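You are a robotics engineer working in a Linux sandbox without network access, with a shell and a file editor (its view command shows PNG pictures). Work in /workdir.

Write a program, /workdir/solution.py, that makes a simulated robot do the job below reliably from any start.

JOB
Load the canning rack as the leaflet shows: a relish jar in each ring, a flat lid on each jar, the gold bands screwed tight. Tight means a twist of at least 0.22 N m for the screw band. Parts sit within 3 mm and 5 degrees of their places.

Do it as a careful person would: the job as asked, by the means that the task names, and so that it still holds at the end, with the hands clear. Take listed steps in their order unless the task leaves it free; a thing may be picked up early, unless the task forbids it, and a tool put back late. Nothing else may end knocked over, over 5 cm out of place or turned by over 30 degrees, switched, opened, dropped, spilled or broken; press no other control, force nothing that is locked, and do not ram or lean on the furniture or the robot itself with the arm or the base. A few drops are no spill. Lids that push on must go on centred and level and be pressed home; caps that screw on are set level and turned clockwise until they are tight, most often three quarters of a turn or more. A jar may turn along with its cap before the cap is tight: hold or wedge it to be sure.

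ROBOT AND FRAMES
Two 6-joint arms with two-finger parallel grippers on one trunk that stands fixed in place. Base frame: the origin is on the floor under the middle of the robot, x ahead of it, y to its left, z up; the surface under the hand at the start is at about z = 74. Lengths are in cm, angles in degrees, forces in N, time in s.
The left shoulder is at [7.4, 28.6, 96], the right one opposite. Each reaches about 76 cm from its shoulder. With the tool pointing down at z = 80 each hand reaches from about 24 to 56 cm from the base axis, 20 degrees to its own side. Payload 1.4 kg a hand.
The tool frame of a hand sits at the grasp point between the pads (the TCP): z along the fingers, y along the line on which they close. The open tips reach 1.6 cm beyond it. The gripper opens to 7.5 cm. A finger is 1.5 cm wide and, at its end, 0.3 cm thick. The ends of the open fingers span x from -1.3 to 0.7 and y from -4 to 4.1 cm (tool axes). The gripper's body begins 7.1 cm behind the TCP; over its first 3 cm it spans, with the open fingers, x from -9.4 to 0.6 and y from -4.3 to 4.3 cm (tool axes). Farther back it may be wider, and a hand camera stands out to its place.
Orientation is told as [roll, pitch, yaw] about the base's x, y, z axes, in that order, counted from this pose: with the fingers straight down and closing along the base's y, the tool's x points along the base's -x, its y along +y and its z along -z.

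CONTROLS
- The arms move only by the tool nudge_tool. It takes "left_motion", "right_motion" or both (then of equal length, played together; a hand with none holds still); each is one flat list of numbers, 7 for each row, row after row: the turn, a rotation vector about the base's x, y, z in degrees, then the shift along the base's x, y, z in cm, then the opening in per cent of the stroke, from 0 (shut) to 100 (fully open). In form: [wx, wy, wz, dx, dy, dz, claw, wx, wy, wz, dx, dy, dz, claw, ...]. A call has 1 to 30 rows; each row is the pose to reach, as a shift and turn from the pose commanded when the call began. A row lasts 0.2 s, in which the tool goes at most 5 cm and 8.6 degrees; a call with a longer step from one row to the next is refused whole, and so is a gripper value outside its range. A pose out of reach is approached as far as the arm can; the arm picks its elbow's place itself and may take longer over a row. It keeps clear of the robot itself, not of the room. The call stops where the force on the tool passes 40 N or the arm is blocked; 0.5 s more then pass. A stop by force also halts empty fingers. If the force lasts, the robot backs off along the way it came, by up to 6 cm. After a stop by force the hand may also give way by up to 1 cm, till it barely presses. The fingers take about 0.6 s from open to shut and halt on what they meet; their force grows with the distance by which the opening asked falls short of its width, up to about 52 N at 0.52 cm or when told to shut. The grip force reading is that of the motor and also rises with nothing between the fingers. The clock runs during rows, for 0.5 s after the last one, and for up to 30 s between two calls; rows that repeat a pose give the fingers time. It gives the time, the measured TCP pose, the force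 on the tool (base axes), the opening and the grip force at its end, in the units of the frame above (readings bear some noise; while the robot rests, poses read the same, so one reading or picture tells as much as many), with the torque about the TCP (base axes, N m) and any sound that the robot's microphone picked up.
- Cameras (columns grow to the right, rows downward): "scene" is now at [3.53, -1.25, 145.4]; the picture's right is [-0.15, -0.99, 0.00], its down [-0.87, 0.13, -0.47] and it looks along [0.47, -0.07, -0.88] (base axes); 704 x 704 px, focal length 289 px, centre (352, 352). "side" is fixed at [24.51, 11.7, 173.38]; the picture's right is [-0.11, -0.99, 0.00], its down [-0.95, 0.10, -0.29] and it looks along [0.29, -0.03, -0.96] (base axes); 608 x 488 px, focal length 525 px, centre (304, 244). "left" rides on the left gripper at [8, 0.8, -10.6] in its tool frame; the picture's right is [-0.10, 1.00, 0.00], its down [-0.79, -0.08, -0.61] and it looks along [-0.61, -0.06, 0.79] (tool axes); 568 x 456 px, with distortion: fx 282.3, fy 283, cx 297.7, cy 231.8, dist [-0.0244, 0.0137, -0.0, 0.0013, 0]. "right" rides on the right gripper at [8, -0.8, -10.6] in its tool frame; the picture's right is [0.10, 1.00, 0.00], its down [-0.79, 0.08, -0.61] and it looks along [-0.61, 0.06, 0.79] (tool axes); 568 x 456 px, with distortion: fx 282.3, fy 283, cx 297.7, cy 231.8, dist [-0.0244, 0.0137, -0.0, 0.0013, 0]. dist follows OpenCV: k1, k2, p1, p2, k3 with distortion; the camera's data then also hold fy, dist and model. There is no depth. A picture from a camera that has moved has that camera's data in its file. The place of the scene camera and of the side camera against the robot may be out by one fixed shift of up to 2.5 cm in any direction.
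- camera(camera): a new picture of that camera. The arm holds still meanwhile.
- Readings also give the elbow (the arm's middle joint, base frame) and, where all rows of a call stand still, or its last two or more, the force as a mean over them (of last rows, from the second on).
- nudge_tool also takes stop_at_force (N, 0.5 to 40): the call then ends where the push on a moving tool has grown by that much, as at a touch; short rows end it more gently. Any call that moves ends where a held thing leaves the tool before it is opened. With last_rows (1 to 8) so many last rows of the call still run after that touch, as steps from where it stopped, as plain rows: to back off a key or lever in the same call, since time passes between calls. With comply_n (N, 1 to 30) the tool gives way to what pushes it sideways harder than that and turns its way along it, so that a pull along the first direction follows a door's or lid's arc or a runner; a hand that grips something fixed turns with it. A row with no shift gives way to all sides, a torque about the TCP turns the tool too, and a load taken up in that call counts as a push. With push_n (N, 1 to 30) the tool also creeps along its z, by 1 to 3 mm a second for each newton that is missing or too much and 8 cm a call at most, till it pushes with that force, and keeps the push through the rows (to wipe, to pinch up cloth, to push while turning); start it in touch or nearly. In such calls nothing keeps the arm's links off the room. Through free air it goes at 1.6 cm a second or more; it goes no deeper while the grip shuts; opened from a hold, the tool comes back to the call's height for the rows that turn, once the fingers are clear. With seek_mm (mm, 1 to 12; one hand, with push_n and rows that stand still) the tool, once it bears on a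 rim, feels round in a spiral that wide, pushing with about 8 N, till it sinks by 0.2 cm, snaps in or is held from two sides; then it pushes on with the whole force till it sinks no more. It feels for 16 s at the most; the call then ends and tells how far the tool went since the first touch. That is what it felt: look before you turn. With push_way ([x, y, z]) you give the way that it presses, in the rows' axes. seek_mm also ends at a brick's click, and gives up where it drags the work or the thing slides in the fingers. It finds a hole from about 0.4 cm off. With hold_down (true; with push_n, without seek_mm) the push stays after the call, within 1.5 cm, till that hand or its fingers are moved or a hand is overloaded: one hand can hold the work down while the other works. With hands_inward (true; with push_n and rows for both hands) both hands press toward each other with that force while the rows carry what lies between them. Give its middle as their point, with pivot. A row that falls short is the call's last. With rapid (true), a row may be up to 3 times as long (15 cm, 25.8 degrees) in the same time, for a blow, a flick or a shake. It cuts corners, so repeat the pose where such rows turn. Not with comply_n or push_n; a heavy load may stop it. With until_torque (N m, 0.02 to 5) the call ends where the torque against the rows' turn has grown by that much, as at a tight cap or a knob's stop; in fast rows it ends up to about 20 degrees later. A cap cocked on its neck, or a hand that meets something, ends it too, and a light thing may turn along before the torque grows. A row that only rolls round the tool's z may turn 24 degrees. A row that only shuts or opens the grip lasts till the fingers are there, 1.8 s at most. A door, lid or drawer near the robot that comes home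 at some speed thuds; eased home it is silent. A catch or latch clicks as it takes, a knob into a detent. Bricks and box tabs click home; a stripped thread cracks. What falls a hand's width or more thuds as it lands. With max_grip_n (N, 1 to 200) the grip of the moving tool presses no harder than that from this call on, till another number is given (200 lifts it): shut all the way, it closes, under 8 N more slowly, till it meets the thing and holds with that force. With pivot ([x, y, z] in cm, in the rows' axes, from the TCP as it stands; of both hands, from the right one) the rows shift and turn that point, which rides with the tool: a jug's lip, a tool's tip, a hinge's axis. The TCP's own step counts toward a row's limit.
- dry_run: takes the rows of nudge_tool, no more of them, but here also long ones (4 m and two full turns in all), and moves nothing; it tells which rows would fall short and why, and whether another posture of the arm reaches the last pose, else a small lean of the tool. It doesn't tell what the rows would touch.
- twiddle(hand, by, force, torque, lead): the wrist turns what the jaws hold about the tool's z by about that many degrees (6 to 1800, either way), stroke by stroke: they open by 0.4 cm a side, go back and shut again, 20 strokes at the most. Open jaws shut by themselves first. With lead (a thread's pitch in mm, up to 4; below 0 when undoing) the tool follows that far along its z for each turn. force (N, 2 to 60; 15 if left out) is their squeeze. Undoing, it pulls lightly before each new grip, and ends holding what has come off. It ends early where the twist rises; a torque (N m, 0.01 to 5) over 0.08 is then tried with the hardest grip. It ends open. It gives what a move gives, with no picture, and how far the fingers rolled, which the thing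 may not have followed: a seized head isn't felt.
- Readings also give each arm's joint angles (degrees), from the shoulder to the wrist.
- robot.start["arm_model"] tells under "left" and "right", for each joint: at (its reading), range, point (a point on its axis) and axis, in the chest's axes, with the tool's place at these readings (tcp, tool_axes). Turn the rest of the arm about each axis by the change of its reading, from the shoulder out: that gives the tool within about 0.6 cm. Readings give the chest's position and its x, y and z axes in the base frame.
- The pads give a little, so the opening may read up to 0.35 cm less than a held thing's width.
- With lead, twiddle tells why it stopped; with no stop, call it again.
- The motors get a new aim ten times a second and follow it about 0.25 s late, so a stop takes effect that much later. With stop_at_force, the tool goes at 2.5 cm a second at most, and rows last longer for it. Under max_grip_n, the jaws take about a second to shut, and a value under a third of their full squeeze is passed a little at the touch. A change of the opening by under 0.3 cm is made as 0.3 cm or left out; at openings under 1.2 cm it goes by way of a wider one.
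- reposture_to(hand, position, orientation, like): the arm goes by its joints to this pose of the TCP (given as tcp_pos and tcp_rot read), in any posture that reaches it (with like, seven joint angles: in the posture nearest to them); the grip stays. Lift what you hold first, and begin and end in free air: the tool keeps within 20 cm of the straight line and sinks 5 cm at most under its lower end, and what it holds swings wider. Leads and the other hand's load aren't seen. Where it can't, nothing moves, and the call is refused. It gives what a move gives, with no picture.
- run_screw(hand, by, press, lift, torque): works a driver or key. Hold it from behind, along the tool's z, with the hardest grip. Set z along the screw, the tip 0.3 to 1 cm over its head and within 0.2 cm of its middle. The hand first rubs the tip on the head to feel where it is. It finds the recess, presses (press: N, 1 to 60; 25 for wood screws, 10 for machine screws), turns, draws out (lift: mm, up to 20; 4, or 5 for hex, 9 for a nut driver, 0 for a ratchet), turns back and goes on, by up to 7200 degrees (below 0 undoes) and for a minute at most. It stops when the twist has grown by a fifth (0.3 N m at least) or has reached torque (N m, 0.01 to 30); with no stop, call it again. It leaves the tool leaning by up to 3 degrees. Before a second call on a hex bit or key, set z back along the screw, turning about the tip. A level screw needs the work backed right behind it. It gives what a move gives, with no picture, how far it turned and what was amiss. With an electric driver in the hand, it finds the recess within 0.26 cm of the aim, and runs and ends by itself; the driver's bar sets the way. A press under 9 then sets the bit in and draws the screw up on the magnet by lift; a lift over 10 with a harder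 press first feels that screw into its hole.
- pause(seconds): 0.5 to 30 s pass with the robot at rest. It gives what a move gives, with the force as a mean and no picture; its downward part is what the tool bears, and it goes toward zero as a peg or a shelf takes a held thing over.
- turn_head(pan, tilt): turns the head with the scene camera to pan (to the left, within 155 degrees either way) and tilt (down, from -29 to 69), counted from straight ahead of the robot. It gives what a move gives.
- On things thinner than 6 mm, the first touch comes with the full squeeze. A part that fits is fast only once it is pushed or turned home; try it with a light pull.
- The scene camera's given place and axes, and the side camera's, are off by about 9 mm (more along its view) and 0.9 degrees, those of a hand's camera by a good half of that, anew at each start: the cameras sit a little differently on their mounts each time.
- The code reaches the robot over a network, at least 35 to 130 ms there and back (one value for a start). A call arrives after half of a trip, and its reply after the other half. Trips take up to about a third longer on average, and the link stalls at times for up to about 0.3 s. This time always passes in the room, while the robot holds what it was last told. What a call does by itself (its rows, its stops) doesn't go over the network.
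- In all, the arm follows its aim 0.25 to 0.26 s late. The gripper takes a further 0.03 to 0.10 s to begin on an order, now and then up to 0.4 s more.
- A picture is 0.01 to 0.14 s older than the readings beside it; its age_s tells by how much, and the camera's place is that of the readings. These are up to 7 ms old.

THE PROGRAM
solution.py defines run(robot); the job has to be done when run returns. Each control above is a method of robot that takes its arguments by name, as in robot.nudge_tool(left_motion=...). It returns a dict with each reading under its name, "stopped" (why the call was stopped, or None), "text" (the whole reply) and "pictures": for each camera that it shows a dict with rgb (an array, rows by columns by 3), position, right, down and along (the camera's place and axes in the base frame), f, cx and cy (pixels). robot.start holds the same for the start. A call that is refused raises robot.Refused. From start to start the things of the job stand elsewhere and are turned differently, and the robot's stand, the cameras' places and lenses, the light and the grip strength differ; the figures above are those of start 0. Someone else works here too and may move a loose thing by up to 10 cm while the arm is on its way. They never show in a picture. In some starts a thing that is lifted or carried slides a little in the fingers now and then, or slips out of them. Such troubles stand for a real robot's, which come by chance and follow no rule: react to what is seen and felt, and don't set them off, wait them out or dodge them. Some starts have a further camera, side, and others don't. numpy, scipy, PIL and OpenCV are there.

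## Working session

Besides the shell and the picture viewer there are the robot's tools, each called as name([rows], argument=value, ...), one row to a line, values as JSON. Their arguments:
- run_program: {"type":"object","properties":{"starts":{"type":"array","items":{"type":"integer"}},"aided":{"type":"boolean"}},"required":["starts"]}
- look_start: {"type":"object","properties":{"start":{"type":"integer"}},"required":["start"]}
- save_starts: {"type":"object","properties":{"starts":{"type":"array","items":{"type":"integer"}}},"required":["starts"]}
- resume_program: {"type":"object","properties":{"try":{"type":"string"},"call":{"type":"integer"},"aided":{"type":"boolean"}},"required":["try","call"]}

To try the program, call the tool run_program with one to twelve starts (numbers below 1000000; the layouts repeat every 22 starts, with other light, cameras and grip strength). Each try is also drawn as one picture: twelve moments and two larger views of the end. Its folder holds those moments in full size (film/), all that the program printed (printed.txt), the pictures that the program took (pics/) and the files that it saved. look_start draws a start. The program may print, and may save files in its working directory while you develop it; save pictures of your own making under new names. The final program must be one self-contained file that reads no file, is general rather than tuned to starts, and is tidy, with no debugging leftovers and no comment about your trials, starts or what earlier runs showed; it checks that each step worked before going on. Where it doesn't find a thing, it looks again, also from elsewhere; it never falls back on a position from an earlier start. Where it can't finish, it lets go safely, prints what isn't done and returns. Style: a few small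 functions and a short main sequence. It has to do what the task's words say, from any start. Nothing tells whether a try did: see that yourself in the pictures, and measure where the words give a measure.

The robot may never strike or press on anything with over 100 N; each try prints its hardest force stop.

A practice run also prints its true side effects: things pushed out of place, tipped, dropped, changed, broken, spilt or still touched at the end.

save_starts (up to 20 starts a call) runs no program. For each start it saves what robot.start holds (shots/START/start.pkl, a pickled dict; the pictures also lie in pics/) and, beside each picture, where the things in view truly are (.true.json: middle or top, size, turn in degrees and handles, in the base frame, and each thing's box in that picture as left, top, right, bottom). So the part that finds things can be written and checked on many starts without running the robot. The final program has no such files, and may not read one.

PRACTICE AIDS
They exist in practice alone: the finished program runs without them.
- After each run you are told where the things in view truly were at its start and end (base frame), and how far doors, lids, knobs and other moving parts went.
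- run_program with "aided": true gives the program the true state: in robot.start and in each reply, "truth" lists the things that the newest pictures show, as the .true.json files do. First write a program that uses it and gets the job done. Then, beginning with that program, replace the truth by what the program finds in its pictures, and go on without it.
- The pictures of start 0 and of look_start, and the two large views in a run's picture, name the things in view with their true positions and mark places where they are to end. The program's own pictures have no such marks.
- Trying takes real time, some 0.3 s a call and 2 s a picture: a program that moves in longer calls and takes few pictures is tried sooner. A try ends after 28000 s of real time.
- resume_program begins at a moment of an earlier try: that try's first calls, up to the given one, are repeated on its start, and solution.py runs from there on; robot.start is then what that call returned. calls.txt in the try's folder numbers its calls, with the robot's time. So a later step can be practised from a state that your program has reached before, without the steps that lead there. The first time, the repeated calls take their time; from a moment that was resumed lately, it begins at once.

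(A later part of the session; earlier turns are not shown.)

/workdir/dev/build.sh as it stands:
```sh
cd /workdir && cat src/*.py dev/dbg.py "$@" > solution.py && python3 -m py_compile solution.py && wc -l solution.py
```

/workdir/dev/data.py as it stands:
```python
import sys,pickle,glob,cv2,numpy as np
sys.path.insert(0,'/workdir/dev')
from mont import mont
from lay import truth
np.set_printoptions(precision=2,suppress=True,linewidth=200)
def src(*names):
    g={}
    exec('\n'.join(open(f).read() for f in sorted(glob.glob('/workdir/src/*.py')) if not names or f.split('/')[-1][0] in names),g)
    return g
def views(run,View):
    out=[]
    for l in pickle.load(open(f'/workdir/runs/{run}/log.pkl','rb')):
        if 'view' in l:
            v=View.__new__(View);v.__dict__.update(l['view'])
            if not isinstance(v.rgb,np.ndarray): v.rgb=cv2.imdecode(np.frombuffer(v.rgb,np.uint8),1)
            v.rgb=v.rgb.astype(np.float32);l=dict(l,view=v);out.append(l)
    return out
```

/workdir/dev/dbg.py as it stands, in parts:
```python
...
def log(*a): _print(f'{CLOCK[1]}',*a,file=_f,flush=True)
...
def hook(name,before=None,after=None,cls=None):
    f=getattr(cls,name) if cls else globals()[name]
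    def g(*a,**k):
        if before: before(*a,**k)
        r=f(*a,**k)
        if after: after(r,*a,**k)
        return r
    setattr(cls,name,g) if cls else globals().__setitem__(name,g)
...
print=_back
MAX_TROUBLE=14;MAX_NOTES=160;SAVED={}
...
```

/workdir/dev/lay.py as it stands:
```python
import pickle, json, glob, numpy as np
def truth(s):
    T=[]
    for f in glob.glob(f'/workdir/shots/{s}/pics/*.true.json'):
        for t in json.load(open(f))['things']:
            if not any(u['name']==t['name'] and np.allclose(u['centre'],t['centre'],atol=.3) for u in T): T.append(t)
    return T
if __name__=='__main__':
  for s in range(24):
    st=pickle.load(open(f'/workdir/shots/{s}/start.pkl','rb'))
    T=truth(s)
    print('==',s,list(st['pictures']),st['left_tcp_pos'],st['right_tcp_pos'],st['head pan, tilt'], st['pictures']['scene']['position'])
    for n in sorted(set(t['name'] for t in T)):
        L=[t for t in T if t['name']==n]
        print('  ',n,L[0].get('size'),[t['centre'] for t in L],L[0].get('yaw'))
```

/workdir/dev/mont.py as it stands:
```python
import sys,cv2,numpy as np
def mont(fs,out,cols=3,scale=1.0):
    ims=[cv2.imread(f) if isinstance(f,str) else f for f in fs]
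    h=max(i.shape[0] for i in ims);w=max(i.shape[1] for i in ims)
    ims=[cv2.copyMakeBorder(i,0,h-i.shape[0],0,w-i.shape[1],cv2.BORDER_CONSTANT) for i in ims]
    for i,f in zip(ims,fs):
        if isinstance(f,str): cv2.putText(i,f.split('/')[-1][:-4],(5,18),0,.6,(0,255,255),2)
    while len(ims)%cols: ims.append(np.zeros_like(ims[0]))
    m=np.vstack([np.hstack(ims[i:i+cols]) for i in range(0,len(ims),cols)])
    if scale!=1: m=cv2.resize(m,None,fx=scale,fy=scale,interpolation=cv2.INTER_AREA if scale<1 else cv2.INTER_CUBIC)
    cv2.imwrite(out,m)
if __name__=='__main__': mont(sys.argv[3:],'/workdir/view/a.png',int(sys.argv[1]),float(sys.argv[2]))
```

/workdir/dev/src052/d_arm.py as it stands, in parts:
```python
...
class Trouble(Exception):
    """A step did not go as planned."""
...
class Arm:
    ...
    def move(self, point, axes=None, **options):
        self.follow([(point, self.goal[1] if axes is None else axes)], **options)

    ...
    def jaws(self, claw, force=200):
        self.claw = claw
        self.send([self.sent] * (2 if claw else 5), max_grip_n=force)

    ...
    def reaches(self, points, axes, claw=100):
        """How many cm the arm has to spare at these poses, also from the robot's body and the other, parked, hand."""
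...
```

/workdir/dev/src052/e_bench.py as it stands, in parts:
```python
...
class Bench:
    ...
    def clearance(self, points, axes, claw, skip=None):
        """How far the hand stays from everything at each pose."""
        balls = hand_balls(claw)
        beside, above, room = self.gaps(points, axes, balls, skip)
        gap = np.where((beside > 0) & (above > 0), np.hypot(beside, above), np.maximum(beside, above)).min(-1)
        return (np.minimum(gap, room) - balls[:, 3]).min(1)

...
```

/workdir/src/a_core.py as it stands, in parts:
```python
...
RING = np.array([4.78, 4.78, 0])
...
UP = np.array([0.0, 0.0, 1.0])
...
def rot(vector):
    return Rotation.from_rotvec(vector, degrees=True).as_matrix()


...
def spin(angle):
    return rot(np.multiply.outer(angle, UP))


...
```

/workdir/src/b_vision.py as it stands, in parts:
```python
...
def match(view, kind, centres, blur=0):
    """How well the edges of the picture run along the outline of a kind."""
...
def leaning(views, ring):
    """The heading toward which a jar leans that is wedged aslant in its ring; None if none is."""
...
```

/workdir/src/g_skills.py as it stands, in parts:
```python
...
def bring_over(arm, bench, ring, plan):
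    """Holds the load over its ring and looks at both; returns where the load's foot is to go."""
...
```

```bash
cd /workdir; cat > dev/x7.py <<'E'

# deliberate drops, to practise the recoveries
_seat_jar=seat_jar;DROPS=[0];MAX_TROUBLE=9
def seat_jar(arm,bench,ring,plan):
    rng=np.random.default_rng(int(abs(bench.home[0][0])*1000)+DROPS[0]);DROPS[0]+=1
    way=spin(rng.uniform(0,360))@[1,0,0]
    if DROPS[0]==1:
        point,axes=arm.goal;point=point+UP*4
        ways=[spin(a)@way for a in range(0,360,30)]
        ways=[w for w in ways if arm.reaches(point[None],(rot(w*58)@axes)[None])[0]>.5 and bench.clearance(point[None],(rot(w*58)@axes),80)[0]>1]
        log('DROP topple',len(ways))
        if not ways: return _seat_jar(arm,bench,ring,plan)
        arm.move(point,speed=6)
        try: arm.move(point,rot(ways[0]*58)@axes,speed=6,rest=2)
        except Trouble: pass
    elif DROPS[0] in(2,3):
        bring_over(arm,bench,ring,plan);d=rng.uniform(1.2,2.2);log('DROP ring',ring,way*d)
        point,axes=arm.goal;arm.move(point+way*d-UP*.8,speed=4,rest=2)
    else: return _seat_jar(arm,bench,ring,plan)
    arm.jaws(100);arm.load=None
    raise Trouble('dropped')
_load_next=load_next
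def load_next(head,arms,bench):
    if min(bench.held)>0 or CLOCK[1]>330: raise SystemError('enough')
    return _load_next(head,arms,bench)
hook('recover',before=lambda h,a,b:CLOCK[1]>330 and (_ for _ in ()).throw(SystemError('enough')))
E
sh dev/build.sh dev/x7.py; cat > dev/t108.py <<'E'
from data import *
import time
globals().update(src())
for run,call,ring in(('055_start233',89,3),('055_start233',123,2),('055_start233',159,2),('055_start238',115,2)):
  for l in views(run,View):
    if l['call']==call and l['tag']=='view_ring':
        c,y,held=l['rack'];t=time.time();print(run,call,leaning([l['view']],c+spin(y+90*ring)@RING),time.time()-t)
E
cd dev; timeout 200 python3 t108.py
```

```text
1911 solution.py
055_start233 89 315 3.584545612335205
055_start233 123 90 2.810145378112793
055_start233 159 None 4.256479501724243
055_start238 115 0 3.3149948120117188
```

run_program(starts=[233,234,237,238,240,241,242,243], aided=true)

```text
start 233: the program ran to its end; ended at 950 s after 361 calls; force stops 0; side effects: cn jar4 is still touched; picture: runs/056_start233/film.png
truly, at the start (base frame, cm): canning rack middle [37.3, 7.5, 76.6], turned -3.0 degrees; relish jar middle [33.6, 42.1, 77.9], turned -47.0 degrees; flat lid middle [25.0, -11.2, 76.4], turned -97.0 degrees; relish jar middle [35.4, 26.9, 77.9], turned 15.0 degrees; flat lid middle [23.9, -19.7, 76.4], turned -97.0 degrees; relish jar middle [44.4, 25.9, 77.9], turned -9.0 degrees; flat lid middle [33.3, -12.2, 76.4], turned -97.0 degrees; relish jar middle [53.5, 30.3, 77.9], turned -89.0 degrees; flat lid middle [32.2, -20.7, 76.4], turned -97.0 degrees; screw band middle [46.7, -10.7, 74.7], turned -89.0 degrees; screw band middle [56.9, -3.9, 74.7], turned -152.0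 degrees; screw band middle [62.7, -19.0, 74.7], turned 149.0 degrees; screw band middle [48.9, -21.2, 74.7], turned 138.0 degrees; peg board middle [28.6, -16.0, 75.1], turned -97.0 degrees; white pizza box lid flap middle [37.5, -31.9, 74.1], turned to 0.0 degrees (shut 90.0, open 0.0); white pizza box left lid wing middle [27.4, -42.2, 74.1], turned to 0.0 degrees (shut 90.0, open 0.0)
truly, at the end (base frame, cm): canning rack middle [37.3, 7.5, 76.6], turned -3.0 degrees; relish jar middle [33.6, 42.1, 77.9], turned -47.0 degrees; flat lid middle [25.0, -11.2, 76.4], turned -97.0 degrees; relish jar middle [35.4, 26.9, 77.9], turned 15.0 degrees; flat lid middle [23.9, -19.7, 76.4], turned -97.0 degrees; relish jar middle [43.9, 25.8, 77.9], turned -10.0 degrees; flat lid middle [33.3, -12.2, 76.4], turned -97.0 degrees; relish jar middle [54.2, 26.4, 78.7], turned -94.0 degrees; flat lid middle [32.2, -20.7, 76.4], turned -97.0 degrees; screw band middle [46.7, -10.7, 74.7], turned -89.0 degrees; screw band middle [56.9, -3.9, 74.7], turned -152.0 degrees; screw band middle [62.7, -19.0, 74.7], turned 149.0 degrees; screw band middle [48.9, -21.2, 74.7], turned 138.0 degrees; canning leaflet middle [72.6, 11.7, 87.3], turned -90.0 degrees; white pizza box left lid wing middle [27.4, -42.2, 74.1], turned to 0.0 degrees (shut 90.0, open 0.0); white pizza box lid flap middle [37.5, -31.9, 74.1], turned to 0.0 degrees (shut 90.0, open 0.0)
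truly, parts that move: white pizza box lid flap turns from 90 (shut) to 0 (open) degrees: 0 at the start, 0 to 0 on the way, 0 at the end; white pizza box left lid wing turns from 90 (shut) to 0 (open) degrees: 0 at the start, 0 to 0 on the way, 0 at the end; white pizza box lid turns from 90 (shut) to 0 (open) degrees: 0 at the start, 0 to 0 on the way, 0 at the end; white pizza box right lid wing turns from 90 (shut) to 0 (open) degrees: 0 at the start, 0 to 0 on the way, 0 at the end

start 234: the program ran to its end; ended at 545 s after 242 calls; force stops 0; side effects: none; picture: runs/056_start234/film.png
truly, at the start (base frame, cm): canning rack middle [53.3, 5.5, 76.6], turned -90.0 degrees; relish jar middle [32.0, 10.2, 77.9], turned 21.0 degrees; flat lid middle [28.7, -17.4, 76.4], turned -80.0 degrees; relish jar middle [36.6, 34.3, 77.9], turned 100.0 degrees; flat lid middle [30.2, -25.8, 76.4], turned -80.0 degrees; relish jar middle [50.9, 35.8, 77.9], turned -11.0 degrees; flat lid middle [37.0, -15.9, 76.4], turned -80.0 degrees; relish jar middle [54.3, 23.6, 77.9], turned 87.0 degrees; flat lid middle [38.5, -24.3, 76.4], turned -80.0 degrees; screw band middle [47.8, -11.2, 74.7], turned -97.0 degrees; screw band middle [34.9, -4.5, 74.7], turned 26.0 degrees; screw band middle [59.4, -30.3, 74.7], turned -46.0 degrees; screw band middle [49.3, -23.3, 74.7], turned -12.0 degrees; peg board middle [33.6, -20.8, 75.1], turned -80.0 degrees; white pizza box lid flap middle [42.5, -36.9, 74.1], turned to 0.0 degrees (shut 90.0, open 0.0); white pizza box left lid wing middle [32.4, -47.2, 74.1], turned to 0.0 degrees (shut 90.0, open 0.0)
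truly, at the end (base frame, cm): canning rack middle [52.5, 5.1, 76.6], turned -94.0 degrees; relish jar middle [47.3, 0.6, 78.7], turned -40.0 degrees; flat lid middle [28.7, -17.4, 76.4], turned -80.0 degrees; relish jar middle [57.5, 9.4, 78.7], turned 76.0 degrees; flat lid middle [30.2, -25.8, 76.4], turned -80.0 degrees; relish jar middle [48.2, 10.3, 78.7], turned -42.0 degrees; flat lid middle [37.0, -15.9, 76.4], turned -80.0 degrees; relish jar middle [56.8, 0.1, 78.7], turned 81.0 degrees; flat lid middle [38.5, -24.3, 76.4], turned -80.0 degrees; screw band middle [47.8, -11.2, 74.7], turned -97.0 degrees; screw band middle [34.9, -4.5, 74.7], turned 26.0 degrees; screw band middle [59.4, -30.3, 74.7], turned -46.0 degrees; screw band middle [49.3, -23.3, 74.7], turned -12.0 degrees; canning leaflet middle [77.4, 7.1, 87.3], turned -90.0 degrees; peg board middle [33.6, -20.8, 75.1], turned -80.0 degrees; white pizza box left lid wing middle [32.4, -47.2, 74.1], turned to 0.0 degrees (shut 90.0, open 0.0)
truly, parts that move: white pizza box lid flap turns from 90 (shut) to 0 (open) degrees: 0 at the start, 0 to 0 on the way, 0 at the end; white pizza box left lid wing turns from 90 (shut) to 0 (open) degrees: 0 at the start, 0 to 0 on the way, 0 at the end

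start 237: the program ran to its end; ended at 748 s after 317 calls; force stops 0; side effects: none; picture: runs/056_start237/film.png
truly, at the start (base frame, cm): canning rack middle [48.4, 1.1, 76.6], turned -135.0 degrees; relish jar middle [50.0, 24.1, 77.9], turned 87.0 degrees; flat lid middle [25.0, -4.1, 76.4], turned -135.0 degrees; relish jar middle [60.5, 27.9, 77.9], turned -68.0 degrees; flat lid middle [18.9, -10.2, 76.4], turned -135.0 degrees; relish jar middle [72.1, 3.7, 77.9], turned -169.0 degrees; flat lid middle [30.9, -10.1, 76.4], turned -135.0 degrees; relish jar middle [61.8, 14.7, 77.9], turned -38.0 degrees; flat lid middle [24.8, -16.2, 76.4], turned -135.0 degrees; screw band middle [34.6, -21.0, 74.7], turned -145.0 degrees; screw band middle [50.7, -20.3, 74.7], turned -9.0 degrees; screw band middle [44.0, -27.5, 74.7], turned -177.0 degrees; screw band middle [33.5, -32.3, 74.7], turned -33.0 degrees; peg board middle [24.9, -10.2, 75.1], turned -135.0 degrees; white pizza box lid flap middle [18.1, -27.9, 74.1], turned to 0.0 degrees (shut 90.0, open 0.0); white pizza box lid middle [10.6, -35.4, 74.1], turned to 0.0 degrees (shut 90.0, open 0.0)
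truly, at the end (base frame, cm): canning rack middle [46.9, 0.5, 76.6], turned -138.0 degrees; relish jar middle [46.4, -6.3, 78.7], turned 53.0 degrees; flat lid middle [25.0, -4.1, 76.4], turned -135.0 degrees; relish jar middle [47.3, 7.1, 78.7], turned -95.0 degrees; flat lid middle [18.9, -10.2, 76.4], turned -135.0 degrees; relish jar middle [40.1, 0.9, 78.7], turned -178.0 degrees; flat lid middle [30.9, -10.1, 76.4], turned -135.0 degrees; relish jar middle [53.4, 0.1, 78.7], turned -149.0 degrees; flat lid middle [24.8, -16.2, 76.4], turned -135.0 degrees; screw band middle [34.6, -21.0, 74.7], turned -145.0 degrees; screw band middle [50.7, -20.3, 74.7], turned -9.0 degrees; screw band middle [44.0, -27.5, 74.7], turned -177.0 degrees; screw band middle [33.5, -32.3, 74.7], turned -33.0 degrees; peg board middle [24.9, -10.2, 75.1], turned -135.0 degrees; white pizza box lid flap middle [18.1, -27.9, 74.1], turned to 0.0 degrees (shut 90.0, open 0.0); white pizza box right lid wing middle [17.9, -42.3, 74.1], turned to 0.0 degrees (shut 90.0, open 0.0)
truly, parts that move: white pizza box lid flap turns from 90 (shut) to 0 (open) degrees: 0 at the start, 0 to 0 on the way, 0 at the end; white pizza box lid turns from 90 (shut) to 0 (open) degrees: 0 at the start, 0 to 0 on the way, 0 at the end; white pizza box right lid wing turns from 90 (shut) to 0 (open) degrees: 0 at the start, 0 to 0 on the way, 0 at the end

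start 238: the program ran to its end; ended at 831 s after 338 calls; force stops 0; side effects: none; picture: runs/056_start238/film.png
truly, at the start (base frame, cm): canning rack middle [49.6, 16.7, 76.6], turned -87.0 degrees; relish jar middle [31.0, 26.5, 77.9], turned -123.0 degrees; flat lid middle [32.7, -19.9, 76.4], turned -79.0 degrees; relish jar middle [39.4, 36.8, 77.9], turned -6.0 degrees; flat lid middle [34.3, -28.3, 76.4], turned -79.0 degrees; relish jar middle [28.2, 13.7, 77.9], turned 64.0 degrees; flat lid middle [41.0, -18.3, 76.4], turned -79.0 degrees; relish jar middle [62.2, 36.1, 77.9], turned -139.0 degrees; flat lid middle [42.6, -26.7, 76.4], turned -79.0 degrees; screw band middle [59.1, -3.7, 74.7], turned -56.0 degrees; screw band middle [29.5, 1.9, 74.7], turned 51.0 degrees; screw band middle [63.2, -22.0, 74.7], turned -151.0 degrees; screw band middle [54.5, -23.9, 74.7], turned -3.0 degrees; peg board middle [37.7, -23.3, 75.1], turned -79.0 degrees; white pizza box lid flap middle [42.5, -36.9, 74.1], turned to 0.0 degrees (shut 90.0, open 0.0); white pizza box left lid wing middle [32.4, -47.2, 74.1], turned to 0.0 degrees (shut 90.0, open 0.0)
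truly, at the end (base frame, cm): canning rack middle [50.4, 16.8, 76.6], turned -91.0 degrees; relish jar middle [55.4, 21.7, 78.7], turned 172.0 degrees; flat lid middle [32.7, -19.9, 76.4], turned -79.0 degrees; relish jar middle [55.0, 11.8, 78.7], turned 145.0 degrees; flat lid middle [34.3, -28.3, 76.4], turned -79.0 degrees; relish jar middle [45.8, 21.7, 78.7], turned 76.0 degrees; flat lid middle [41.0, -18.3, 76.4], turned -79.0 degrees; relish jar middle [45.6, 11.9, 78.7], turned -160.0 degrees; flat lid middle [42.6, -26.7, 76.4], turned -79.0 degrees; screw band middle [59.1, -3.7, 74.7], turned -56.0 degrees; screw band middle [29.5, 1.9, 74.7], turned 51.0 degrees; screw band middle [63.2, -22.0, 74.7], turned -151.0 degrees; screw band middle [54.5, -23.9, 74.7], turned -3.0 degrees; white pizza box left lid wing middle [32.4, -47.2, 74.1], turned to 0.0 degrees (shut 90.0, open 0.0); peg board middle [37.7, -23.3, 75.1], turned -79.0 degrees; canning leaflet middle [76.4, 7.7, 87.3], turned -85.0 degrees
truly, parts that move: white pizza box lid flap turns from 90 (shut) to 0 (open) degrees: 0 at the start, 0 to 0 on the way, 0 at the end; white pizza box left lid wing turns from 90 (shut) to 0 (open) degrees: 0 at the start, 0 to 0 on the way, 0 at the end

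start 240: the program ran to its end; ended at 544 s after 245 calls; force stops 0; side effects: none; picture: runs/056_start240/film.png
truly, at the start (base frame, cm): canning rack middle [55.5, 8.1, 76.6], turned -135.0 degrees; relish jar middle [44.8, 19.9, 77.9], turned -127.0 degrees; flat lid middle [29.7, 2.0, 76.4], turned -113.0 degrees; relish jar middle [75.2, 15.7, 77.9], turned -52.0 degrees; flat lid middle [26.3, -5.9, 76.4], turned -113.0 degrees; relish jar middle [66.8, 27.6, 77.9], turned 75.0 degrees; flat lid middle [37.4, -1.3, 76.4], turned -113.0 degrees; relish jar middle [53.6, 30.1, 77.9], turned 58.0 degrees; flat lid middle [34.0, -9.2, 76.4], turned -113.0 degrees; screw band middle [68.8, -3.4, 74.7], turned 138.0 degrees; screw band middle [44.5, -33.6, 74.7], turned 39.0 degrees; screw band middle [52.7, -15.3, 74.7], turned -138.0 degrees; screw band middle [40.5, -18.2, 74.7], turned -42.0 degrees; peg board middle [31.8, -3.6, 75.1], turned -113.0 degrees; white pizza box lid flap middle [25.1, -20.8, 74.1], turned to 0.0 degrees (shut 90.0, open 0.0); white pizza box left lid wing middle [10.7, -21.0, 74.1], turned to 0.0 degrees (shut 90.0, open 0.0)
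truly, at the end (base frame, cm): canning rack middle [55.8, 8.4, 76.6], turned -136.0 degrees; relish jar middle [55.8, 1.7, 78.7], turned -114.0 degrees; flat lid middle [29.7, 2.0, 76.4], turned -113.0 degrees; relish jar middle [49.1, 8.3, 78.7], turned -47.0 degrees; flat lid middle [26.3, -5.9, 76.4], turned -113.0 degrees; relish jar middle [55.9, 15.0, 78.7], turned 61.0 degrees; flat lid middle [37.4, -1.3, 76.4], turned -113.0 degrees; relish jar middle [62.8, 8.3, 78.7], turned 3.0 degrees; flat lid middle [34.0, -9.2, 76.4], turned -113.0 degrees; screw band middle [68.8, -3.4, 74.7], turned 138.0 degrees; screw band middle [44.5, -33.6, 74.7], turned 39.0 degrees; screw band middle [52.7, -15.3, 74.7], turned -138.0 degrees; screw band middle [40.5, -18.2, 74.7], turned -42.0 degrees; peg board middle [31.8, -3.6, 75.1], turned -113.0 degrees; white pizza box right lid wing middle [25.0, -35.2, 74.1], turned to 0.0 degrees (shut 90.0, open 0.0); white pizza box lid middle [17.6, -28.3, 74.1], turned to 0.0 degrees (shut 90.0, open 0.0)
truly, parts that move: white pizza box lid flap turns from 90 (shut) to 0 (open) degrees: 0 at the start, 0 to 0 on the way, 0 at the end; white pizza box left lid wing turns from 90 (shut) to 0 (open) degrees: 0 at the start, 0 to 0 on the way, 0 at the end; white pizza box right lid wing turns from 90 (shut) to 0 (open) degrees: 0 at the start, 0 to 0 on the way, 0 at the end; white pizza box lid turns from 90 (shut) to 0 (open) degrees: 0 at the start, 0 to 0 on the way, 0 at the end; white pizza box right back ear turns from 90 (shut) to 0 (open) degrees: 0 at the start, 0 to 0 on the way, 0 at the end

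start 241: the program ran to its end; ended at 724 s after 307 calls; force stops 0; side effects: none; picture: runs/056_start241/film.png
truly, at the start (base frame, cm): canning rack middle [30.9, 18.3, 76.6], turned -9.0 degrees; relish jar middle [26.6, 48.9, 77.9], turned 133.0 degrees; flat lid middle [23.8, -1.2, 76.4], turned -87.0 degrees; relish jar middle [49.3, 52.7, 77.9], turned 11.0 degrees; flat lid middle [24.3, -9.7, 76.4], turned -87.0 degrees; relish jar middle [50.0, 41.9, 77.9], turned -26.0 degrees; flat lid middle [32.2, -0.7, 76.4], turned -87.0 degrees; relish jar middle [38.2, 53.8, 77.9], turned 62.0 degrees; flat lid middle [32.7, -9.2, 76.4], turned -87.0 degrees; screw band middle [50.4, 9.6, 74.7], turned -179.0 degrees; screw band middle [46.8, -2.1, 74.7], turned -65.0 degrees; screw band middle [46.0, -11.0, 74.7], turned 88.0 degrees; screw band middle [66.0, -2.7, 74.7], turned 15.0 degrees; peg board middle [28.3, -5.2, 75.1], turned -87.0 degrees; white pizza box lid flap middle [37.5, -21.9, 74.1], turned to 0.0 degrees (shut 90.0, open 0.0); white pizza box left lid wing middle [27.4, -32.2, 74.1], turned to 0.0 degrees (shut 90.0, open 0.0)
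truly, at the end (base frame, cm): canning rack middle [30.9, 18.4, 76.6], turned -9.0 degrees; relish jar middle [36.4, 22.1, 78.7], turned 83.0 degrees; flat lid middle [23.8, -1.2, 76.4], turned -87.0 degrees; relish jar middle [25.5, 14.3, 78.7], turned -175.0 degrees; flat lid middle [24.3, -9.7, 76.4], turned -87.0 degrees; relish jar middle [27.2, 24.1, 78.7], turned 120.0 degrees; flat lid middle [32.2, -0.7, 76.4], turned -87.0 degrees; relish jar middle [35.0, 12.7, 78.7], turned 2.0 degrees; flat lid middle [32.7, -9.2, 76.4], turned -87.0 degrees; screw band middle [50.4, 9.6, 74.7], turned -179.0 degrees; screw band middle [46.8, -2.1, 74.7], turned -65.0 degrees; screw band middle [46.0, -11.0, 74.7], turned 88.0 degrees; screw band middle [66.0, -2.7, 74.7], turned 15.0 degrees; peg board middle [28.3, -5.2, 75.1], turned -87.0 degrees; white pizza box left lid wing middle [27.4, -32.2, 74.1], turned to 0.0 degrees (shut 90.0, open 0.0); white pizza box left back ear middle [26.5, -43.6, 74.1], turned to 0.0 degrees (shut 90.0, open 0.0)
truly, parts that move: white pizza box lid flap turns from 90 (shut) to 0 (open) degrees: 0 at the start, 0 to 0 on the way, 0 at the end; white pizza box left lid wing turns from 90 (shut) to 0 (open) degrees: 0 at the start, 0 to 0 on the way, 0 at the end; white pizza box left back ear turns from 90 (shut) to 0 (open) degrees: 0 at the start, 0 to 0 on the way, 0 at the end; white pizza box lid turns from 90 (shut) to 0 (open) degrees: 0 at the start, 0 to 0 on the way, 0 at the end

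start 242: the program ran to its end; ended at 814 s after 341 calls; force stops 0; side effects: none; picture: runs/056_start242/film.png
truly, at the start (base frame, cm): canning rack middle [57.5, 0.4, 76.6], turned -138.0 degrees; relish jar middle [54.5, 22.4, 77.9], turned 130.0 degrees; flat lid middle [29.4, -5.8, 76.4], turned -131.0 degrees; relish jar middle [65.8, 25.9, 77.9], turned 83.0 degrees; flat lid middle [23.8, -12.3, 76.4], turned -131.0 degrees; relish jar middle [38.2, 7.5, 77.9], turned -98.0 degrees; flat lid middle [35.7, -11.3, 76.4], turned -131.0 degrees; relish jar middle [76.9, 13.0, 77.9], turned -154.0 degrees; flat lid middle [30.1, -17.8, 76.4], turned -131.0 degrees; screw band middle [48.0, -18.1, 74.7], turned 134.0 degrees; screw band middle [33.1, -27.4, 74.7], turned -138.0 degrees; screw band middle [55.4, -31.4, 74.7], turned -160.0 degrees; screw band middle [41.8, -33.6, 74.7], turned 142.0 degrees; peg board middle [29.7, -11.8, 75.1], turned -131.0 degrees; white pizza box lid flap middle [21.6, -31.4, 74.1], turned to 0.0 degrees (shut 90.0, open 0.0); white pizza box lid middle [14.1, -38.9, 74.1], turned to 0.0 degrees (shut 90.0, open 0.0)
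truly, at the end (base frame, cm): canning rack middle [57.9, 0.4, 76.6], turned -137.0 degrees; relish jar middle [65.9, 0.4, 79.6], turned 137.0 degrees; flat lid middle [29.4, -5.8, 76.4], turned -131.0 degrees; relish jar middle [65.8, 25.9, 77.9], turned 83.0 degrees; flat lid middle [23.8, -12.3, 76.4], turned -131.0 degrees; relish jar middle [39.6, 6.4, 77.9], turned -144.0 degrees; flat lid middle [35.7, -11.3, 76.4], turned -131.0 degrees; relish jar middle [76.9, 13.0, 77.9], turned -154.0 degrees; flat lid middle [30.1, -17.8, 76.4], turned -131.0 degrees; screw band middle [48.0, -18.1, 74.7], turned 134.0 degrees; screw band middle [33.1, -27.4, 74.7], turned -138.0 degrees; screw band middle [55.4, -31.4, 74.7], turned -160.0 degrees; screw band middle [41.8, -33.6, 74.7], turned 142.0 degrees; peg board middle [29.7, -11.8, 75.1], turned -131.0 degrees; canning leaflet middle [80.7, -16.4, 87.3], turned -136.0 degrees; white pizza box lid flap middle [21.6, -31.4, 74.1], turned to 0.0 degrees (shut 90.0, open 0.0)
truly, parts that move: white pizza box lid flap turns from 90 (shut) to 0 (open) degrees: 0 at the start, 0 to 0 on the way, 0 at the end; white pizza box lid turns from 90 (shut) to 0 (open) degrees: 0 at the start, 0 to 0 on the way, 0 at the end; white pizza box right lid wing turns from 90 (shut) to 0 (open) degrees: 0 at the start, 0 to 0 on the way, 0 at the end

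start 243: the program ran to its end; ended at 630 s after 269 calls; force stops 0; side effects: none; picture: runs/056_start243/film.png
truly, at the start (base frame, cm): canning rack middle [39.0, 12.0, 76.6], turned -88.0 degrees; relish jar middle [42.5, 43.0, 77.9], turned 112.0 degrees; flat lid middle [25.9, -9.6, 76.4], turned -101.0 degrees; relish jar middle [54.9, 44.2, 77.9], turned -173.0 degrees; flat lid middle [24.3, -18.1, 76.4], turned -101.0 degrees; relish jar middle [32.6, 30.0, 77.9], turned 137.0 degrees; flat lid middle [34.1, -11.1, 76.4], turned -101.0 degrees; relish jar middle [53.8, 31.5, 77.9], turned 34.0 degrees; flat lid middle [32.5, -19.6, 76.4], turned -101.0 degrees; screw band middle [43.0, -9.0, 74.7], turned -90.0 degrees; screw band middle [46.6, -17.3, 74.7], turned -85.0 degrees; screw band middle [54.9, -6.8, 74.7], turned 86.0 degrees; screw band middle [63.6, -14.1, 74.7], turned 141.0 degrees; white pizza box lid middle [37.5, -42.5, 74.1], turned to 0.0 degrees (shut 90.0, open 0.0); white pizza box back wall middle [37.5, -53.6, 74.1], turned to -0.0 degrees (shut 90.0, open 0.0); white pizza box left lid wing middle [27.4, -42.2, 74.1], turned to 0.0 degrees (shut 90.0, open 0.0)
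truly, at the end (base frame, cm): canning rack middle [39.0, 12.0, 76.6], turned -88.0 degrees; relish jar middle [34.3, 6.9, 78.7], turned -15.0 degrees; flat lid middle [25.9, -9.6, 76.4], turned -101.0 degrees; relish jar middle [43.7, 16.8, 78.7], turned 102.0 degrees; flat lid middle [24.3, -18.1, 76.4], turned -101.0 degrees; relish jar middle [44.1, 7.6, 78.7], turned 145.0 degrees; flat lid middle [34.1, -11.1, 76.4], turned -101.0 degrees; relish jar middle [35.2, 16.1, 79.7], turned 11.0 degrees; flat lid middle [32.5, -19.6, 76.4], turned -101.0 degrees; screw band middle [43.0, -9.0, 74.7], turned -90.0 degrees; screw band middle [46.6, -17.3, 74.7], turned -85.0 degrees; screw band middle [54.9, -6.8, 74.7], turned 86.0 degrees; screw band middle [63.6, -14.1, 74.7], turned 141.0 degrees; white pizza box left lid wing middle [27.4, -42.2, 74.1], turned to 0.0 degrees (shut 90.0, open 0.0); canning leaflet middle [70.0, 16.9, 87.3], turned -89.0 degrees; white pizza box lid flap middle [37.5, -31.9, 74.1], turned to 0.0 degrees (shut 90.0, open 0.0)
truly, parts that move: white pizza box lid turns from 90 (shut) to 0 (open) degrees: 0 at the start, 0 to 0 on the way, 0 at the end; white pizza box back wall turns from 90 (shut) to 0 (open) degrees: -0 at the start, -0 to -0 on the way, -0 at the end; white pizza box left lid wing turns from 90 (shut) to 0 (open) degrees: 0 at the start, 0 to 0 on the way, 0 at the end; white pizza box lid flap turns from 90 (shut) to 0 (open) degrees: 0 at the start, 0 to 0 on the way, 0 at the end
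```

```bash
cd /workdir; for d in runs/056_start*; do echo == $d; grep -E "DROP|TROUBLE|LEAN|RIGHTED|READ|FALLEN.*array|STOOD|STANDUP|LAY|GAVEUP|Traceback" $d/out.txt | python3 -c "
import sys,re
for l in sys.stdin:
    l=re.sub(r'\(\[[^\]]*\], 0, [-\d.]+\),? ?','',l.rstrip()); l=l.replace('the commanded pose is now the measured one','').replace(\"'\",''); print(l[:200])"; done
```

```text
== runs/056_start233
38 DROP topple 2
41 TROUBLE dropped @ [work, load_next, load_next, seat_jar]
53 LEAN None [([51.5, 26.7, 77.0], 90, -92.0)]
53 READ 3 (0, None)  rack [37.3  7.5] -3
100 LEAN None [([51.5, 26.7, 77.0], 90, -92.0)]
100 READ 0 (0, None)  rack [37.3  7.5] -3
105 LEAN None [([51.5, 26.7, 77.0], 90, -92.0)]
105 READ 1 (0, None)  rack [37.3  7.5] -3
110 LEAN None [([51.5, 26.7, 77.0], 90, -92.0)]
110 READ 2 (0, None)  rack [37.3  7.5] -3
115 LEAN None [([51.5, 26.7, 77.0], 90, -92.0)]
115 READ 3 (0, None)  rack [37.3  7.5] -3
120 FALLEN [53. 25. 74.] (array([52.85, 25.  , 76.93]), 175, 90)
122 FALLEN [53. 25. 74.] (array([52.95, 25.36, 76.62]), 175, 90)
122 STANDUP [([51.5, 26.7, 77.0], 90, -92.0)]
128 TROUBLE no free place for the fallen jar @ [recover, survey, find_stray_jar, raise_if_fallen, stand_up, spot_to_lay, best_spot]
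159 FALLEN [56. 23. 74.] (array([55.99, 22.57, 76.54]), 170, 90)
161 FALLEN [56. 23. 74.] (array([55.64, 22.46, 76.98]), 175, 90)
161 STANDUP [([54.5, 24.4, 77.0], 90, -95.0)]
166 TROUBLE no free place for the fallen jar @ [recover, raise_if_fallen, stand_up, spot_to_lay, best_spot]
198 FALLEN [56. 23. 74.] (array([56.04, 23.36, 76.62]), 175, 90)
200 FALLEN [56. 23. 74.] (array([55.79, 23.27, 76.97]), 175, 90)
200 STANDUP [([54.6, 25.2, 77.0], 90, -93.0)]
205 TROUBLE no free place for the fallen jar @ [recover, raise_if_fallen, stand_up, spot_to_lay, best_spot]
237 FALLEN [56. 23. 74.] (array([55.93, 22.77, 76.63]), 170, 90)
239 FALLEN [56. 23. 74.] (array([55.74, 22.66, 76.96]), 170, 90)
239 STANDUP [([54.5, 24.5, 77.0], 90, -96.0)]
244 TROUBLE no free place for the fallen jar @ [recover, raise_if_fallen, stand_up, spot_to_lay, best_spot]
276 FALLEN [56. 23. 74.] (array([56.02, 23.4 , 76.71]), 175, 90)
278 FALLEN [56. 23. 74.] (array([55.93, 23.29, 76.99]), 175, 90)
278 STANDUP [([54.7, 25.2, 77.0], 90, -94.0)]
283 TROUBLE no free place for the fallen jar @ [recover, raise_if_fallen, stand_up, spot_to_lay, best_spot]
314 FALLEN [56. 23. 74.] (array([56.18, 22.62, 76.66]), 170, 90)
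316 FALLEN [56. 23. 74.] (array([55.92, 22.5 , 77.03]), 170, 90)
316 STANDUP [([54.8, 24.5, 77.0], 90, -97.0)]
321 TROUBLE no free place for the fallen jar @ [recover, raise_if_fallen, stand_up, spot_to_lay, best_spot]
352 FALLEN [56. 23. 74.] (array([56.26, 24.51, 76.44]), 175, 90)
354 FALLEN [56. 23. 74.] (array([55.79, 24.27, 76.93]), 175, 90)
354 STANDUP [([54.6, 26.2, 76.9], 90, -94.0)]
360 TROUBLE no free place for the fallen jar @ [recover, raise_if_fallen, stand_up, spot_to_lay, best_spot]
360 GAVEUP enough
== runs/056_start234
38 DROP topple 4
41 TROUBLE dropped @ [work, load_next, load_next, seat_jar]
53 LEAN None []
53 READ 2 (0, None)  rack [53.3  5.5] -90
78 DROP ring 2 [ 1.33 -0.05  0.  ]
80 TROUBLE dropped @ [work, load_next, load_next, seat_jar]
92 LEAN 150 [([56.8, 1.1, 79.7], 52, 67.0)]
100  RIGHTED []
107 LEAN None []
107 READ 2 (1, None)  jar [-0.13  0.1   0.  ] y82 t0 rack [52.4  5.1] -94
131 DROP ring 3 [-1.52  0.15  0.  ]
133 TROUBLE dropped @ [work, load_next, load_next, seat_jar]
145 LEAN 0 [([58.8, 9.5, 79.7], 46, 79.0), ]
154  RIGHTED [([58.5, 8.9, 79.6], 41, 72.0), ]
161 LEAN 315 [([58.5, 8.9, 79.6], 41, 72.0), ]
169  RIGHTED [([58.5, 8.8, 79.6], 34, 71.0), ]
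176 LEAN 315 [([58.5, 8.8, 79.6], 34, 71.0), ]
186  RIGHTED []
193 LEAN None []
193 READ 3 (1, None)  jar [-0.1  -0.13  0.  ] y76 t0 rack [52.5  5.1] -94
241 GAVEUP enough
== runs/056_start237
39 DROP topple 2
42 TROUBLE dropped @ [work, load_next, load_next, seat_jar]
54 LEAN None [([60.2, 20.1, 77.0], 90, 57.0)]
54 READ 3 (0, None)  rack [48.4  1.1] -135
101 FALLEN [59.34 20.91 73.99] (array([60.25, 20.11, 76.7 ]), 145, 90)
103 FALLEN [59.34 20.91 73.99] (array([60.16, 20.33, 76.56]), 150, 90)
103 STANDUP [([60.2, 20.1, 77.0], 90, 57.0)]
108  LAY [32.  5. 74.] -113.87669728592458
119  STOOD [([32.3, 4.6, 77.0], 90, -11.0)]
122 FALLEN [32.  5. 74.] (array([32.23,  4.71, 77.1 ]), 80, 90)
124 FALLEN [32.  5. 74.] (array([32.25,  4.78, 77.03]), 80, 90)
124 STANDUP [([32.3, 4.6, 77.0], 90, -11.0)]
142  STOOD []
166 DROP ring 3 [1.2  0.57 0.  ]
168 TROUBLE dropped @ [work, load_next, load_next, seat_jar]
180 LEAN 195 [([54.0, 0.5, 79.7], 49, -170.0)]
191  RIGHTED []
198 LEAN None []
198 READ 3 (1, None)  jar [-0.25  0.05  0.  ] y-148 t0 rack [46.9  0.4] -138
220 DROP ring 0 [-1.69 -0.85  0.  ]
222 TROUBLE dropped @ [work, load_next, load_next, seat_jar]
234 LEAN 15 [([48.4, 7.5, 79.6], 34, -95.0), ]
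245  RIGHTED []
253 LEAN None []
253 READ 0 (1, None)  jar [ 0.05 -0.15  0.  ] y-95 t0 rack [46.9  0.5] -138
316 GAVEUP enough
== runs/056_start238
38 DROP topple 3
41 TROUBLE dropped @ [work, load_next, load_next, seat_jar]
53 LEAN None [([36.0, 37.2, 77.0], 90, 107.0), ]
53 READ 2 (0, None)  rack [49.6 16.7] -87
72 TROUBLE the jar is not where it was @ [work, load_next, load_next, find_again]
93 FALLEN [36.62 37.81 74.  ] (array([35.57, 37.94, 76.65]), 200, 90)
95 FALLEN [36.62 37.81 74.  ] (array([35.45, 37.88, 76.79]), 195, 90)
95 STANDUP [([36.0, 37.2, 77.0], 90, 107.0), ]
101  LAY [38.  1. 74.] 37.81555668421123
102 TROUBLE the left arm stopped: stopped in row 5 (left hand): the held thing left the tool;  @ [recover, raise_if_fallen, stand_up, put_down, travel, follow, send]
123 FALLEN [35.39 37.5  74.  ] (array([34.16, 37.45, 76.88]), 200, 90)
125 FALLEN [35.39 37.5  74.  ] (array([34.18, 37.36, 76.95]), 200, 90)
125 STANDUP [([34.8, 36.9, 77.0], 90, 108.0), ]
130  LAY [38.  1. 74.] 37.81555668421123
141  STOOD [([37.8, 0.3, 77.0], 90, 126.0), ]
144 FALLEN [38.  1. 74.] (array([38.05,  0.97, 76.94]), 220, 90)
146 FALLEN [38.  1. 74.] (array([37.81,  0.82, 77.05]), 215, 90)
146 STANDUP [([37.8, 0.3, 77.0], 90, 126.0), ]
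164  STOOD []
180 DROP ring 2 [-0.17  1.67  0.  ]
182 TROUBLE dropped @ [work, load_next, load_next, seat_jar]
194 LEAN 300 [([55.1, 10.9, 79.7], 41, 169.0), ]
206  RIGHTED [([55.4, 11.5, 79.6], 26, 164.0), ]
213 LEAN 330 [([55.4, 11.5, 79.6], 26, 164.0), ]
221  RIGHTED []
228 LEAN None []
228 READ 2 (1, None)  jar [-0.02 -0.18  0.  ] y149 t0 rack [49.6 16.6] -87
249 DROP ring 3 [ 1.52 -0.18  0.  ]
251 TROUBLE dropped @ [work, load_next, load_next, seat_jar]
263 LEAN 180 [([52.8, 21.6, 79.6], 44, -177.0), ]
273  RIGHTED [([54.1, 21.5, 79.7], 31, 175.0), ]
280 LEAN 195 [([54.1, 21.5, 79.7], 31, 175.0), ]
289  RIGHTED []
296 LEAN None []
296 READ 3 (1, None)  jar [0.14 0.2  0.  ] y172 t0 rack [50.4 16.8] -91
337 GAVEUP enough
== runs/056_start240
38 DROP topple 5
41 TROUBLE dropped @ [work, load_next, load_next, seat_jar]
53 LEAN None []
53 READ 3 (0, None)  rack [55.5  8.1] -135
78 DROP ring 3 [-1.78 -0.34  0.  ]
80 TROUBLE dropped @ [work, load_next, load_next, seat_jar]
92 LEAN 345 [([63.5, 7.8, 79.6], 38, 9.0)]
100  RIGHTED [([63.8, 8.0, 79.6], 31, 13.0)]
107 LEAN 0 [([63.8, 8.0, 79.6], 31, 13.0)]
115  RIGHTED []
122 LEAN None []
122 READ 3 (1, None)  jar [0.14 0.   0.  ] y3 t0 rack [55.9  8.2] -135
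144 DROP ring 2 [ 0.52 -1.09  0.  ]
146 TROUBLE dropped @ [work, load_next, load_next, seat_jar]
158 LEAN 135 [([55.0, 2.3, 79.7], 37, -111.0), ]
167  RIGHTED []
175 LEAN None []
175 READ 2 (1, None)  jar [0.12 0.06 0.  ] y-114 t0 rack [55.8  8.4] -136
244 GAVEUP enough
== runs/056_start241
58 DROP topple 5
61 TROUBLE dropped @ [work, load_next, load_next, seat_jar]
73 LEAN None [([52.4, 28.2, 77.0], 90, 122.0), ]
73 READ 0 (0, None)  rack [30.9 18.3] -9
78 FALLEN [51.14 28.08 74.  ] (array([52.48, 28.33, 77.03]), 210, 90)
82 FALLEN [51.14 28.08 74.  ] (array([52.7 , 28.51, 76.97]), 215, 90)
82 STANDUP [([52.4, 28.2, 77.0], 90, 122.0), ]
88  LAY [48. 27. 74.] -84.08561677997487
98  STOOD [([47.8, 26.9, 77.0], 90, 8.0), ]
101 FALLEN [48. 27. 74.] (array([47.43, 27.36, 77.46]), 110, 75)
103 FALLEN [48. 27. 74.] (array([47.47, 26.79, 77.52]), 110, 75)
103 STANDUP [([47.8, 26.9, 77.0], 90, 8.0), ]
118  STOOD []
140 DROP ring 0 [0.28 1.27 0.  ]
142 TROUBLE dropped @ [work, load_next, load_next, seat_jar]
154 LEAN 255 [([36.0, 21.2, 79.6], 30, 79.0), ]
161  RIGHTED []
168 LEAN None []
168 READ 0 (1, None)  jar [ 0.03 -0.17  0.  ] y84 t0 rack [30.9 18.3] -9
189 DROP ring 1 [-0.32 -2.08  0.  ]
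191 TROUBLE dropped @ [work, load_next, load_next, seat_jar]
203 LEAN 90 [([27.1, 25.1, 79.7], 47, 145.0), ]
213  RIGHTED [([27.8, 24.7, 79.7], 39, 118.0), ]
220 LEAN 45 [([27.8, 24.7, 79.7], 39, 118.0), ]
229  RIGHTED [([27.4, 24.9, 79.6], 29, 126.0), ]
236 LEAN 75 [([27.4, 24.9, 79.6], 29, 126.0), ]
243  RIGHTED []
250 LEAN None []
250 READ 1 (1, None)  jar [0.27 0.23 0.  ] y120 t0 rack [30.9 18.4] -9
279 TROUBLE the jar is not where it was @ [work, load_next, load_next, find_again]
306 GAVEUP enough
== runs/056_start242
38 DROP topple 5
41 TROUBLE dropped @ [work, load_next, load_next, seat_jar]
53 LEAN None []
53 READ 3 (0, None)  rack [57.5  0.4] -138
61 FALLEN [76.03 12.09 74.  ] (array([75.01, 10.8 , 77.76]), 185, 75)
85 DROP ring 3 [-0.93  1.85  0.  ]
87 TROUBLE dropped @ [work, load_next, load_next, seat_jar]
99 LEAN 315 [([65.2, -1.0, 79.7], 45, 114.0), ]
109  RIGHTED [([65.3, -0.9, 79.6], 36, 132.0), ]
117 LEAN 300 [([65.3, -0.9, 79.6], 36, 132.0), ]
124  RIGHTED [([66.0, 0.1, 79.6], 43, 138.0), ]
131 LEAN 0 [([66.0, 0.1, 79.6], 43, 138.0), ]
140  RIGHTED [([66.0, 0.2, 79.6], 47, 137.0), ]
147 LEAN 0 [([66.0, 0.2, 79.6], 47, 137.0), ]
155  RIGHTED [([66.0, 0.2, 79.6], 47, 137.0), ]
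162 LEAN 0 [([66.0, 0.2, 79.6], 47, 137.0), ]
169  RIGHTED [([66.0, 0.2, 79.6], 47, 137.0), ]
171 TROUBLE a jar leans in its ring @ [recover, mend_ring, read_ring, view_ring]
183 LEAN 0 [([66.0, 0.2, 79.6], 47, 137.0), ]
191  RIGHTED [([66.0, 0.2, 79.6], 47, 137.0), ]
198 LEAN 0 [([66.0, 0.2, 79.6], 47, 137.0), ]
206  RIGHTED [([66.0, 0.2, 79.6], 47, 137.0), ]
213 LEAN 0 [([66.0, 0.2, 79.6], 47, 137.0), ]
222  RIGHTED [([65.9, 0.3, 79.6], 47, 137.0), ]
229 LEAN 0 [([65.9, 0.3, 79.6], 47, 137.0), ]
237  RIGHTED [([65.9, 0.3, 79.6], 47, 137.0), ]
244 LEAN 0 [([65.9, 0.3, 79.6], 47, 137.0), ]
252  RIGHTED [([65.9, 0.3, 79.6], 47, 137.0), ]
254 TROUBLE a jar leans in its ring @ [recover, mend_ring, read_ring, view_ring]
266 LEAN 0 [([65.9, 0.3, 79.6], 47, 137.0), ]
275  RIGHTED [([65.9, 0.3, 79.6], 47, 137.0), ]
282 LEAN 0 [([65.9, 0.3, 79.6], 47, 137.0), ]
291  RIGHTED [([65.9, 0.3, 79.6], 47, 137.0), ]
298 LEAN 0 [([65.9, 0.3, 79.6], 47, 137.0), ]
307  RIGHTED [([65.9, 0.3, 79.6], 47, 137.0), ]
314 LEAN 0 [([65.9, 0.3, 79.6], 47, 137.0), ]
323  RIGHTED [([65.9, 0.4, 79.6], 47, 137.0), ]
330 LEAN 0 [([65.9, 0.4, 79.6], 47, 137.0), ]
338  RIGHTED [([65.9, 0.4, 79.6], 47, 137.0), ]
340 TROUBLE a jar leans in its ring @ [recover, mend_ring, read_ring, view_ring]
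340 GAVEUP enough
== runs/056_start243
37 DROP topple 2
40 TROUBLE dropped @ [work, load_next, load_next, seat_jar]
52 LEAN None []
52 READ 2 (0, None)  rack [39. 12.] -88
76 DROP ring 2 [-0.02 -1.61  0.  ]
78 TROUBLE dropped @ [work, load_next, load_next, seat_jar]
90 LEAN 60 [([44.5, 8.4, 79.6], 36, 154.0), ]
104  RIGHTED []
112 LEAN None []
112 READ 2 (1, None)  jar [0.16 0.11 0.  ] y145 t0 rack [39.  12.1] -88
133 DROP ring 0 [-0.94  1.01  0.  ]
135 TROUBLE dropped @ [work, load_next, load_next, seat_jar]
147 LEAN 315 [([35.0, 15.8, 79.7], 41, -12.0)]
154  RIGHTED [([35.2, 16.1, 79.7], 47, -12.0)]
161 LEAN 330 [([35.2, 16.1, 79.7], 47, -12.0)]
168  RIGHTED [([35.3, 16.1, 79.7], 54, 5.0)]
175 LEAN 330 [([35.3, 16.1, 79.7], 54, 5.0)]
182  RIGHTED [([35.2, 16.2, 79.8], 63, 7.0)]
189 LEAN 330 [([35.2, 16.2, 79.8], 63, 7.0)]
196  RIGHTED [([35.2, 16.1, 79.7], 61, 12.0)]
203 LEAN 330 [([35.2, 16.1, 79.7], 61, 12.0)]
213  RIGHTED [([35.2, 16.1, 79.7], 59, 11.0)]
215 TROUBLE a jar leans in its ring @ [recover, mend_ring, read_ring, view_ring]
227 LEAN None [([35.2, 16.1, 79.7], 59, 11.0)]
227 READ 0 (1, None)  jar [ 1.14 -0.51  1.  ] y11 t59 rack [39. 12.] -88
268 GAVEUP enough
```

```bash
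cd /workdir; for d in runs/056_start* runs/055_start*; do python3 - $d <<'E'
import sys,re
L=open(sys.argv[1]+'/out.txt').read().split('\n');cur=None
def tl(l): return [int(t) for t in re.findall(r'\], (\d+), [-\d.]+\)',l) if 0<int(t)<80]
for l in L:
    m=re.match(r'\d+ LEAN (\d+)',l)
    if m: cur=dict(h=int(m[1]),t=tl(l),ev=[])
    elif cur and 'take_up' in l: cur['plan']=l.split('take_up')[1];cur['rel']=round((int(re.search(r'h(-?\d+)',l)[1])-cur['h']+180)%360-180)
    elif cur and '!!' in l: cur['ev'].append(l.split('!!')[1][:60])
    elif cur and 'RIGHTED' in l: print(sys.argv[1][-3:],'lean',cur['h'],cur['t'],'->',tl(l),cur['plan'],'rel',cur['rel'],len(cur['ev']));cur=None
E
done
```

```text
234 lean 150 [52] -> []  l p49 h-59 c1.8 rel 151 1
234 lean 0 [46] -> [41]  l p40 h-50 c1.4 rel -50 1
234 lean 315 [41] -> [34]  l p40 h-52 c1.4 rel -7 1
234 lean 315 [34] -> []  l p35 h-42 c1.0 rel 3 0
237 lean 195 [49] -> []  l p40 h-62 c1.4 rel 103 0
237 lean 15 [34] -> []  r p30 h31 c0.6 rel 16 0
238 lean 300 [41] -> [26]  l p20 h-21 c0.0 rel 39 0
238 lean 330 [26] -> []  l p30 h10 c0.9 rel 40 1
238 lean 180 [44] -> [31]  l p20 h-9 c0.0 rel 171 0
238 lean 195 [31] -> []  l p14 h-40 c0.7 rel 125 1
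240 lean 345 [38] -> [31]  l p53 h9 c2.0 rel 24 1
240 lean 0 [31] -> []  l p40 h-20 c1.0 rel -20 1
240 lean 135 [37] -> []  r p35 h34 c0.8 rel -101 1
241 lean 255 [30] -> []  l p14 h12 c0.7 rel 117 1
241 lean 90 [47] -> [39]  l p14 h-41 c0.7 rel -131 0
241 lean 45 [39] -> [29]  l p14 h-32 c0.5 rel -77 0
241 lean 75 [29] -> []  l p14 h-41 c0.7 rel -116 1
242 lean 315 [45] -> [36]  l p58 h-28 c1.9 rel 17 1
242 lean 300 [36] -> [43]  r p49 h25 c1.5 rel 85 1
242 lean 0 [43] -> [47]  r p53 h25 c1.7 rel 25 1
242 lean 0 [47] -> [47]  r p53 h26 c1.7 rel 26 1
242 lean 0 [47] -> [47]  r p53 h26 c1.7 rel 26 1
242 lean 0 [47] -> [47]  r p53 h26 c1.7 rel 26 1
242 lean 0 [47] -> [47]  r p53 h26 c1.7 rel 26 1
242 lean 0 [47] -> [47]  r p53 h26 c1.7 rel 26 1
242 lean 0 [47] -> [47]  r p53 h26 c1.7 rel 26 1
242 lean 0 [47] -> [47]  r p53 h26 c1.7 rel 26 1
242 lean 0 [47] -> [47]  r p53 h26 c1.7 rel 26 1
242 lean 0 [47] -> [47]  r p53 h26 c1.7 rel 26 1
242 lean 0 [47] -> [47]  r p53 h26 c1.7 rel 26 1
242 lean 0 [47] -> [47]  r p53 h26 c1.7 rel 26 1
242 lean 0 [47] -> [47]  r p53 h26 c1.7 rel 26 1
243 lean 60 [36] -> []  r p20 h44 c0.1 rel -16 0
243 lean 315 [41] -> [47]  l p20 h-28 c0.0 rel 17 1
243 lean 330 [47] -> [54]  l p20 h-27 c0.0 rel 3 1
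243 lean 330 [54] -> [63]  l p20 h-27 c0.0 rel 3 1
243 lean 330 [63] -> [61]  l p20 h-27 c0.0 rel 3 1
243 lean 330 [61] -> [59]  l p20 h-27 c0.0 rel 3 1
```

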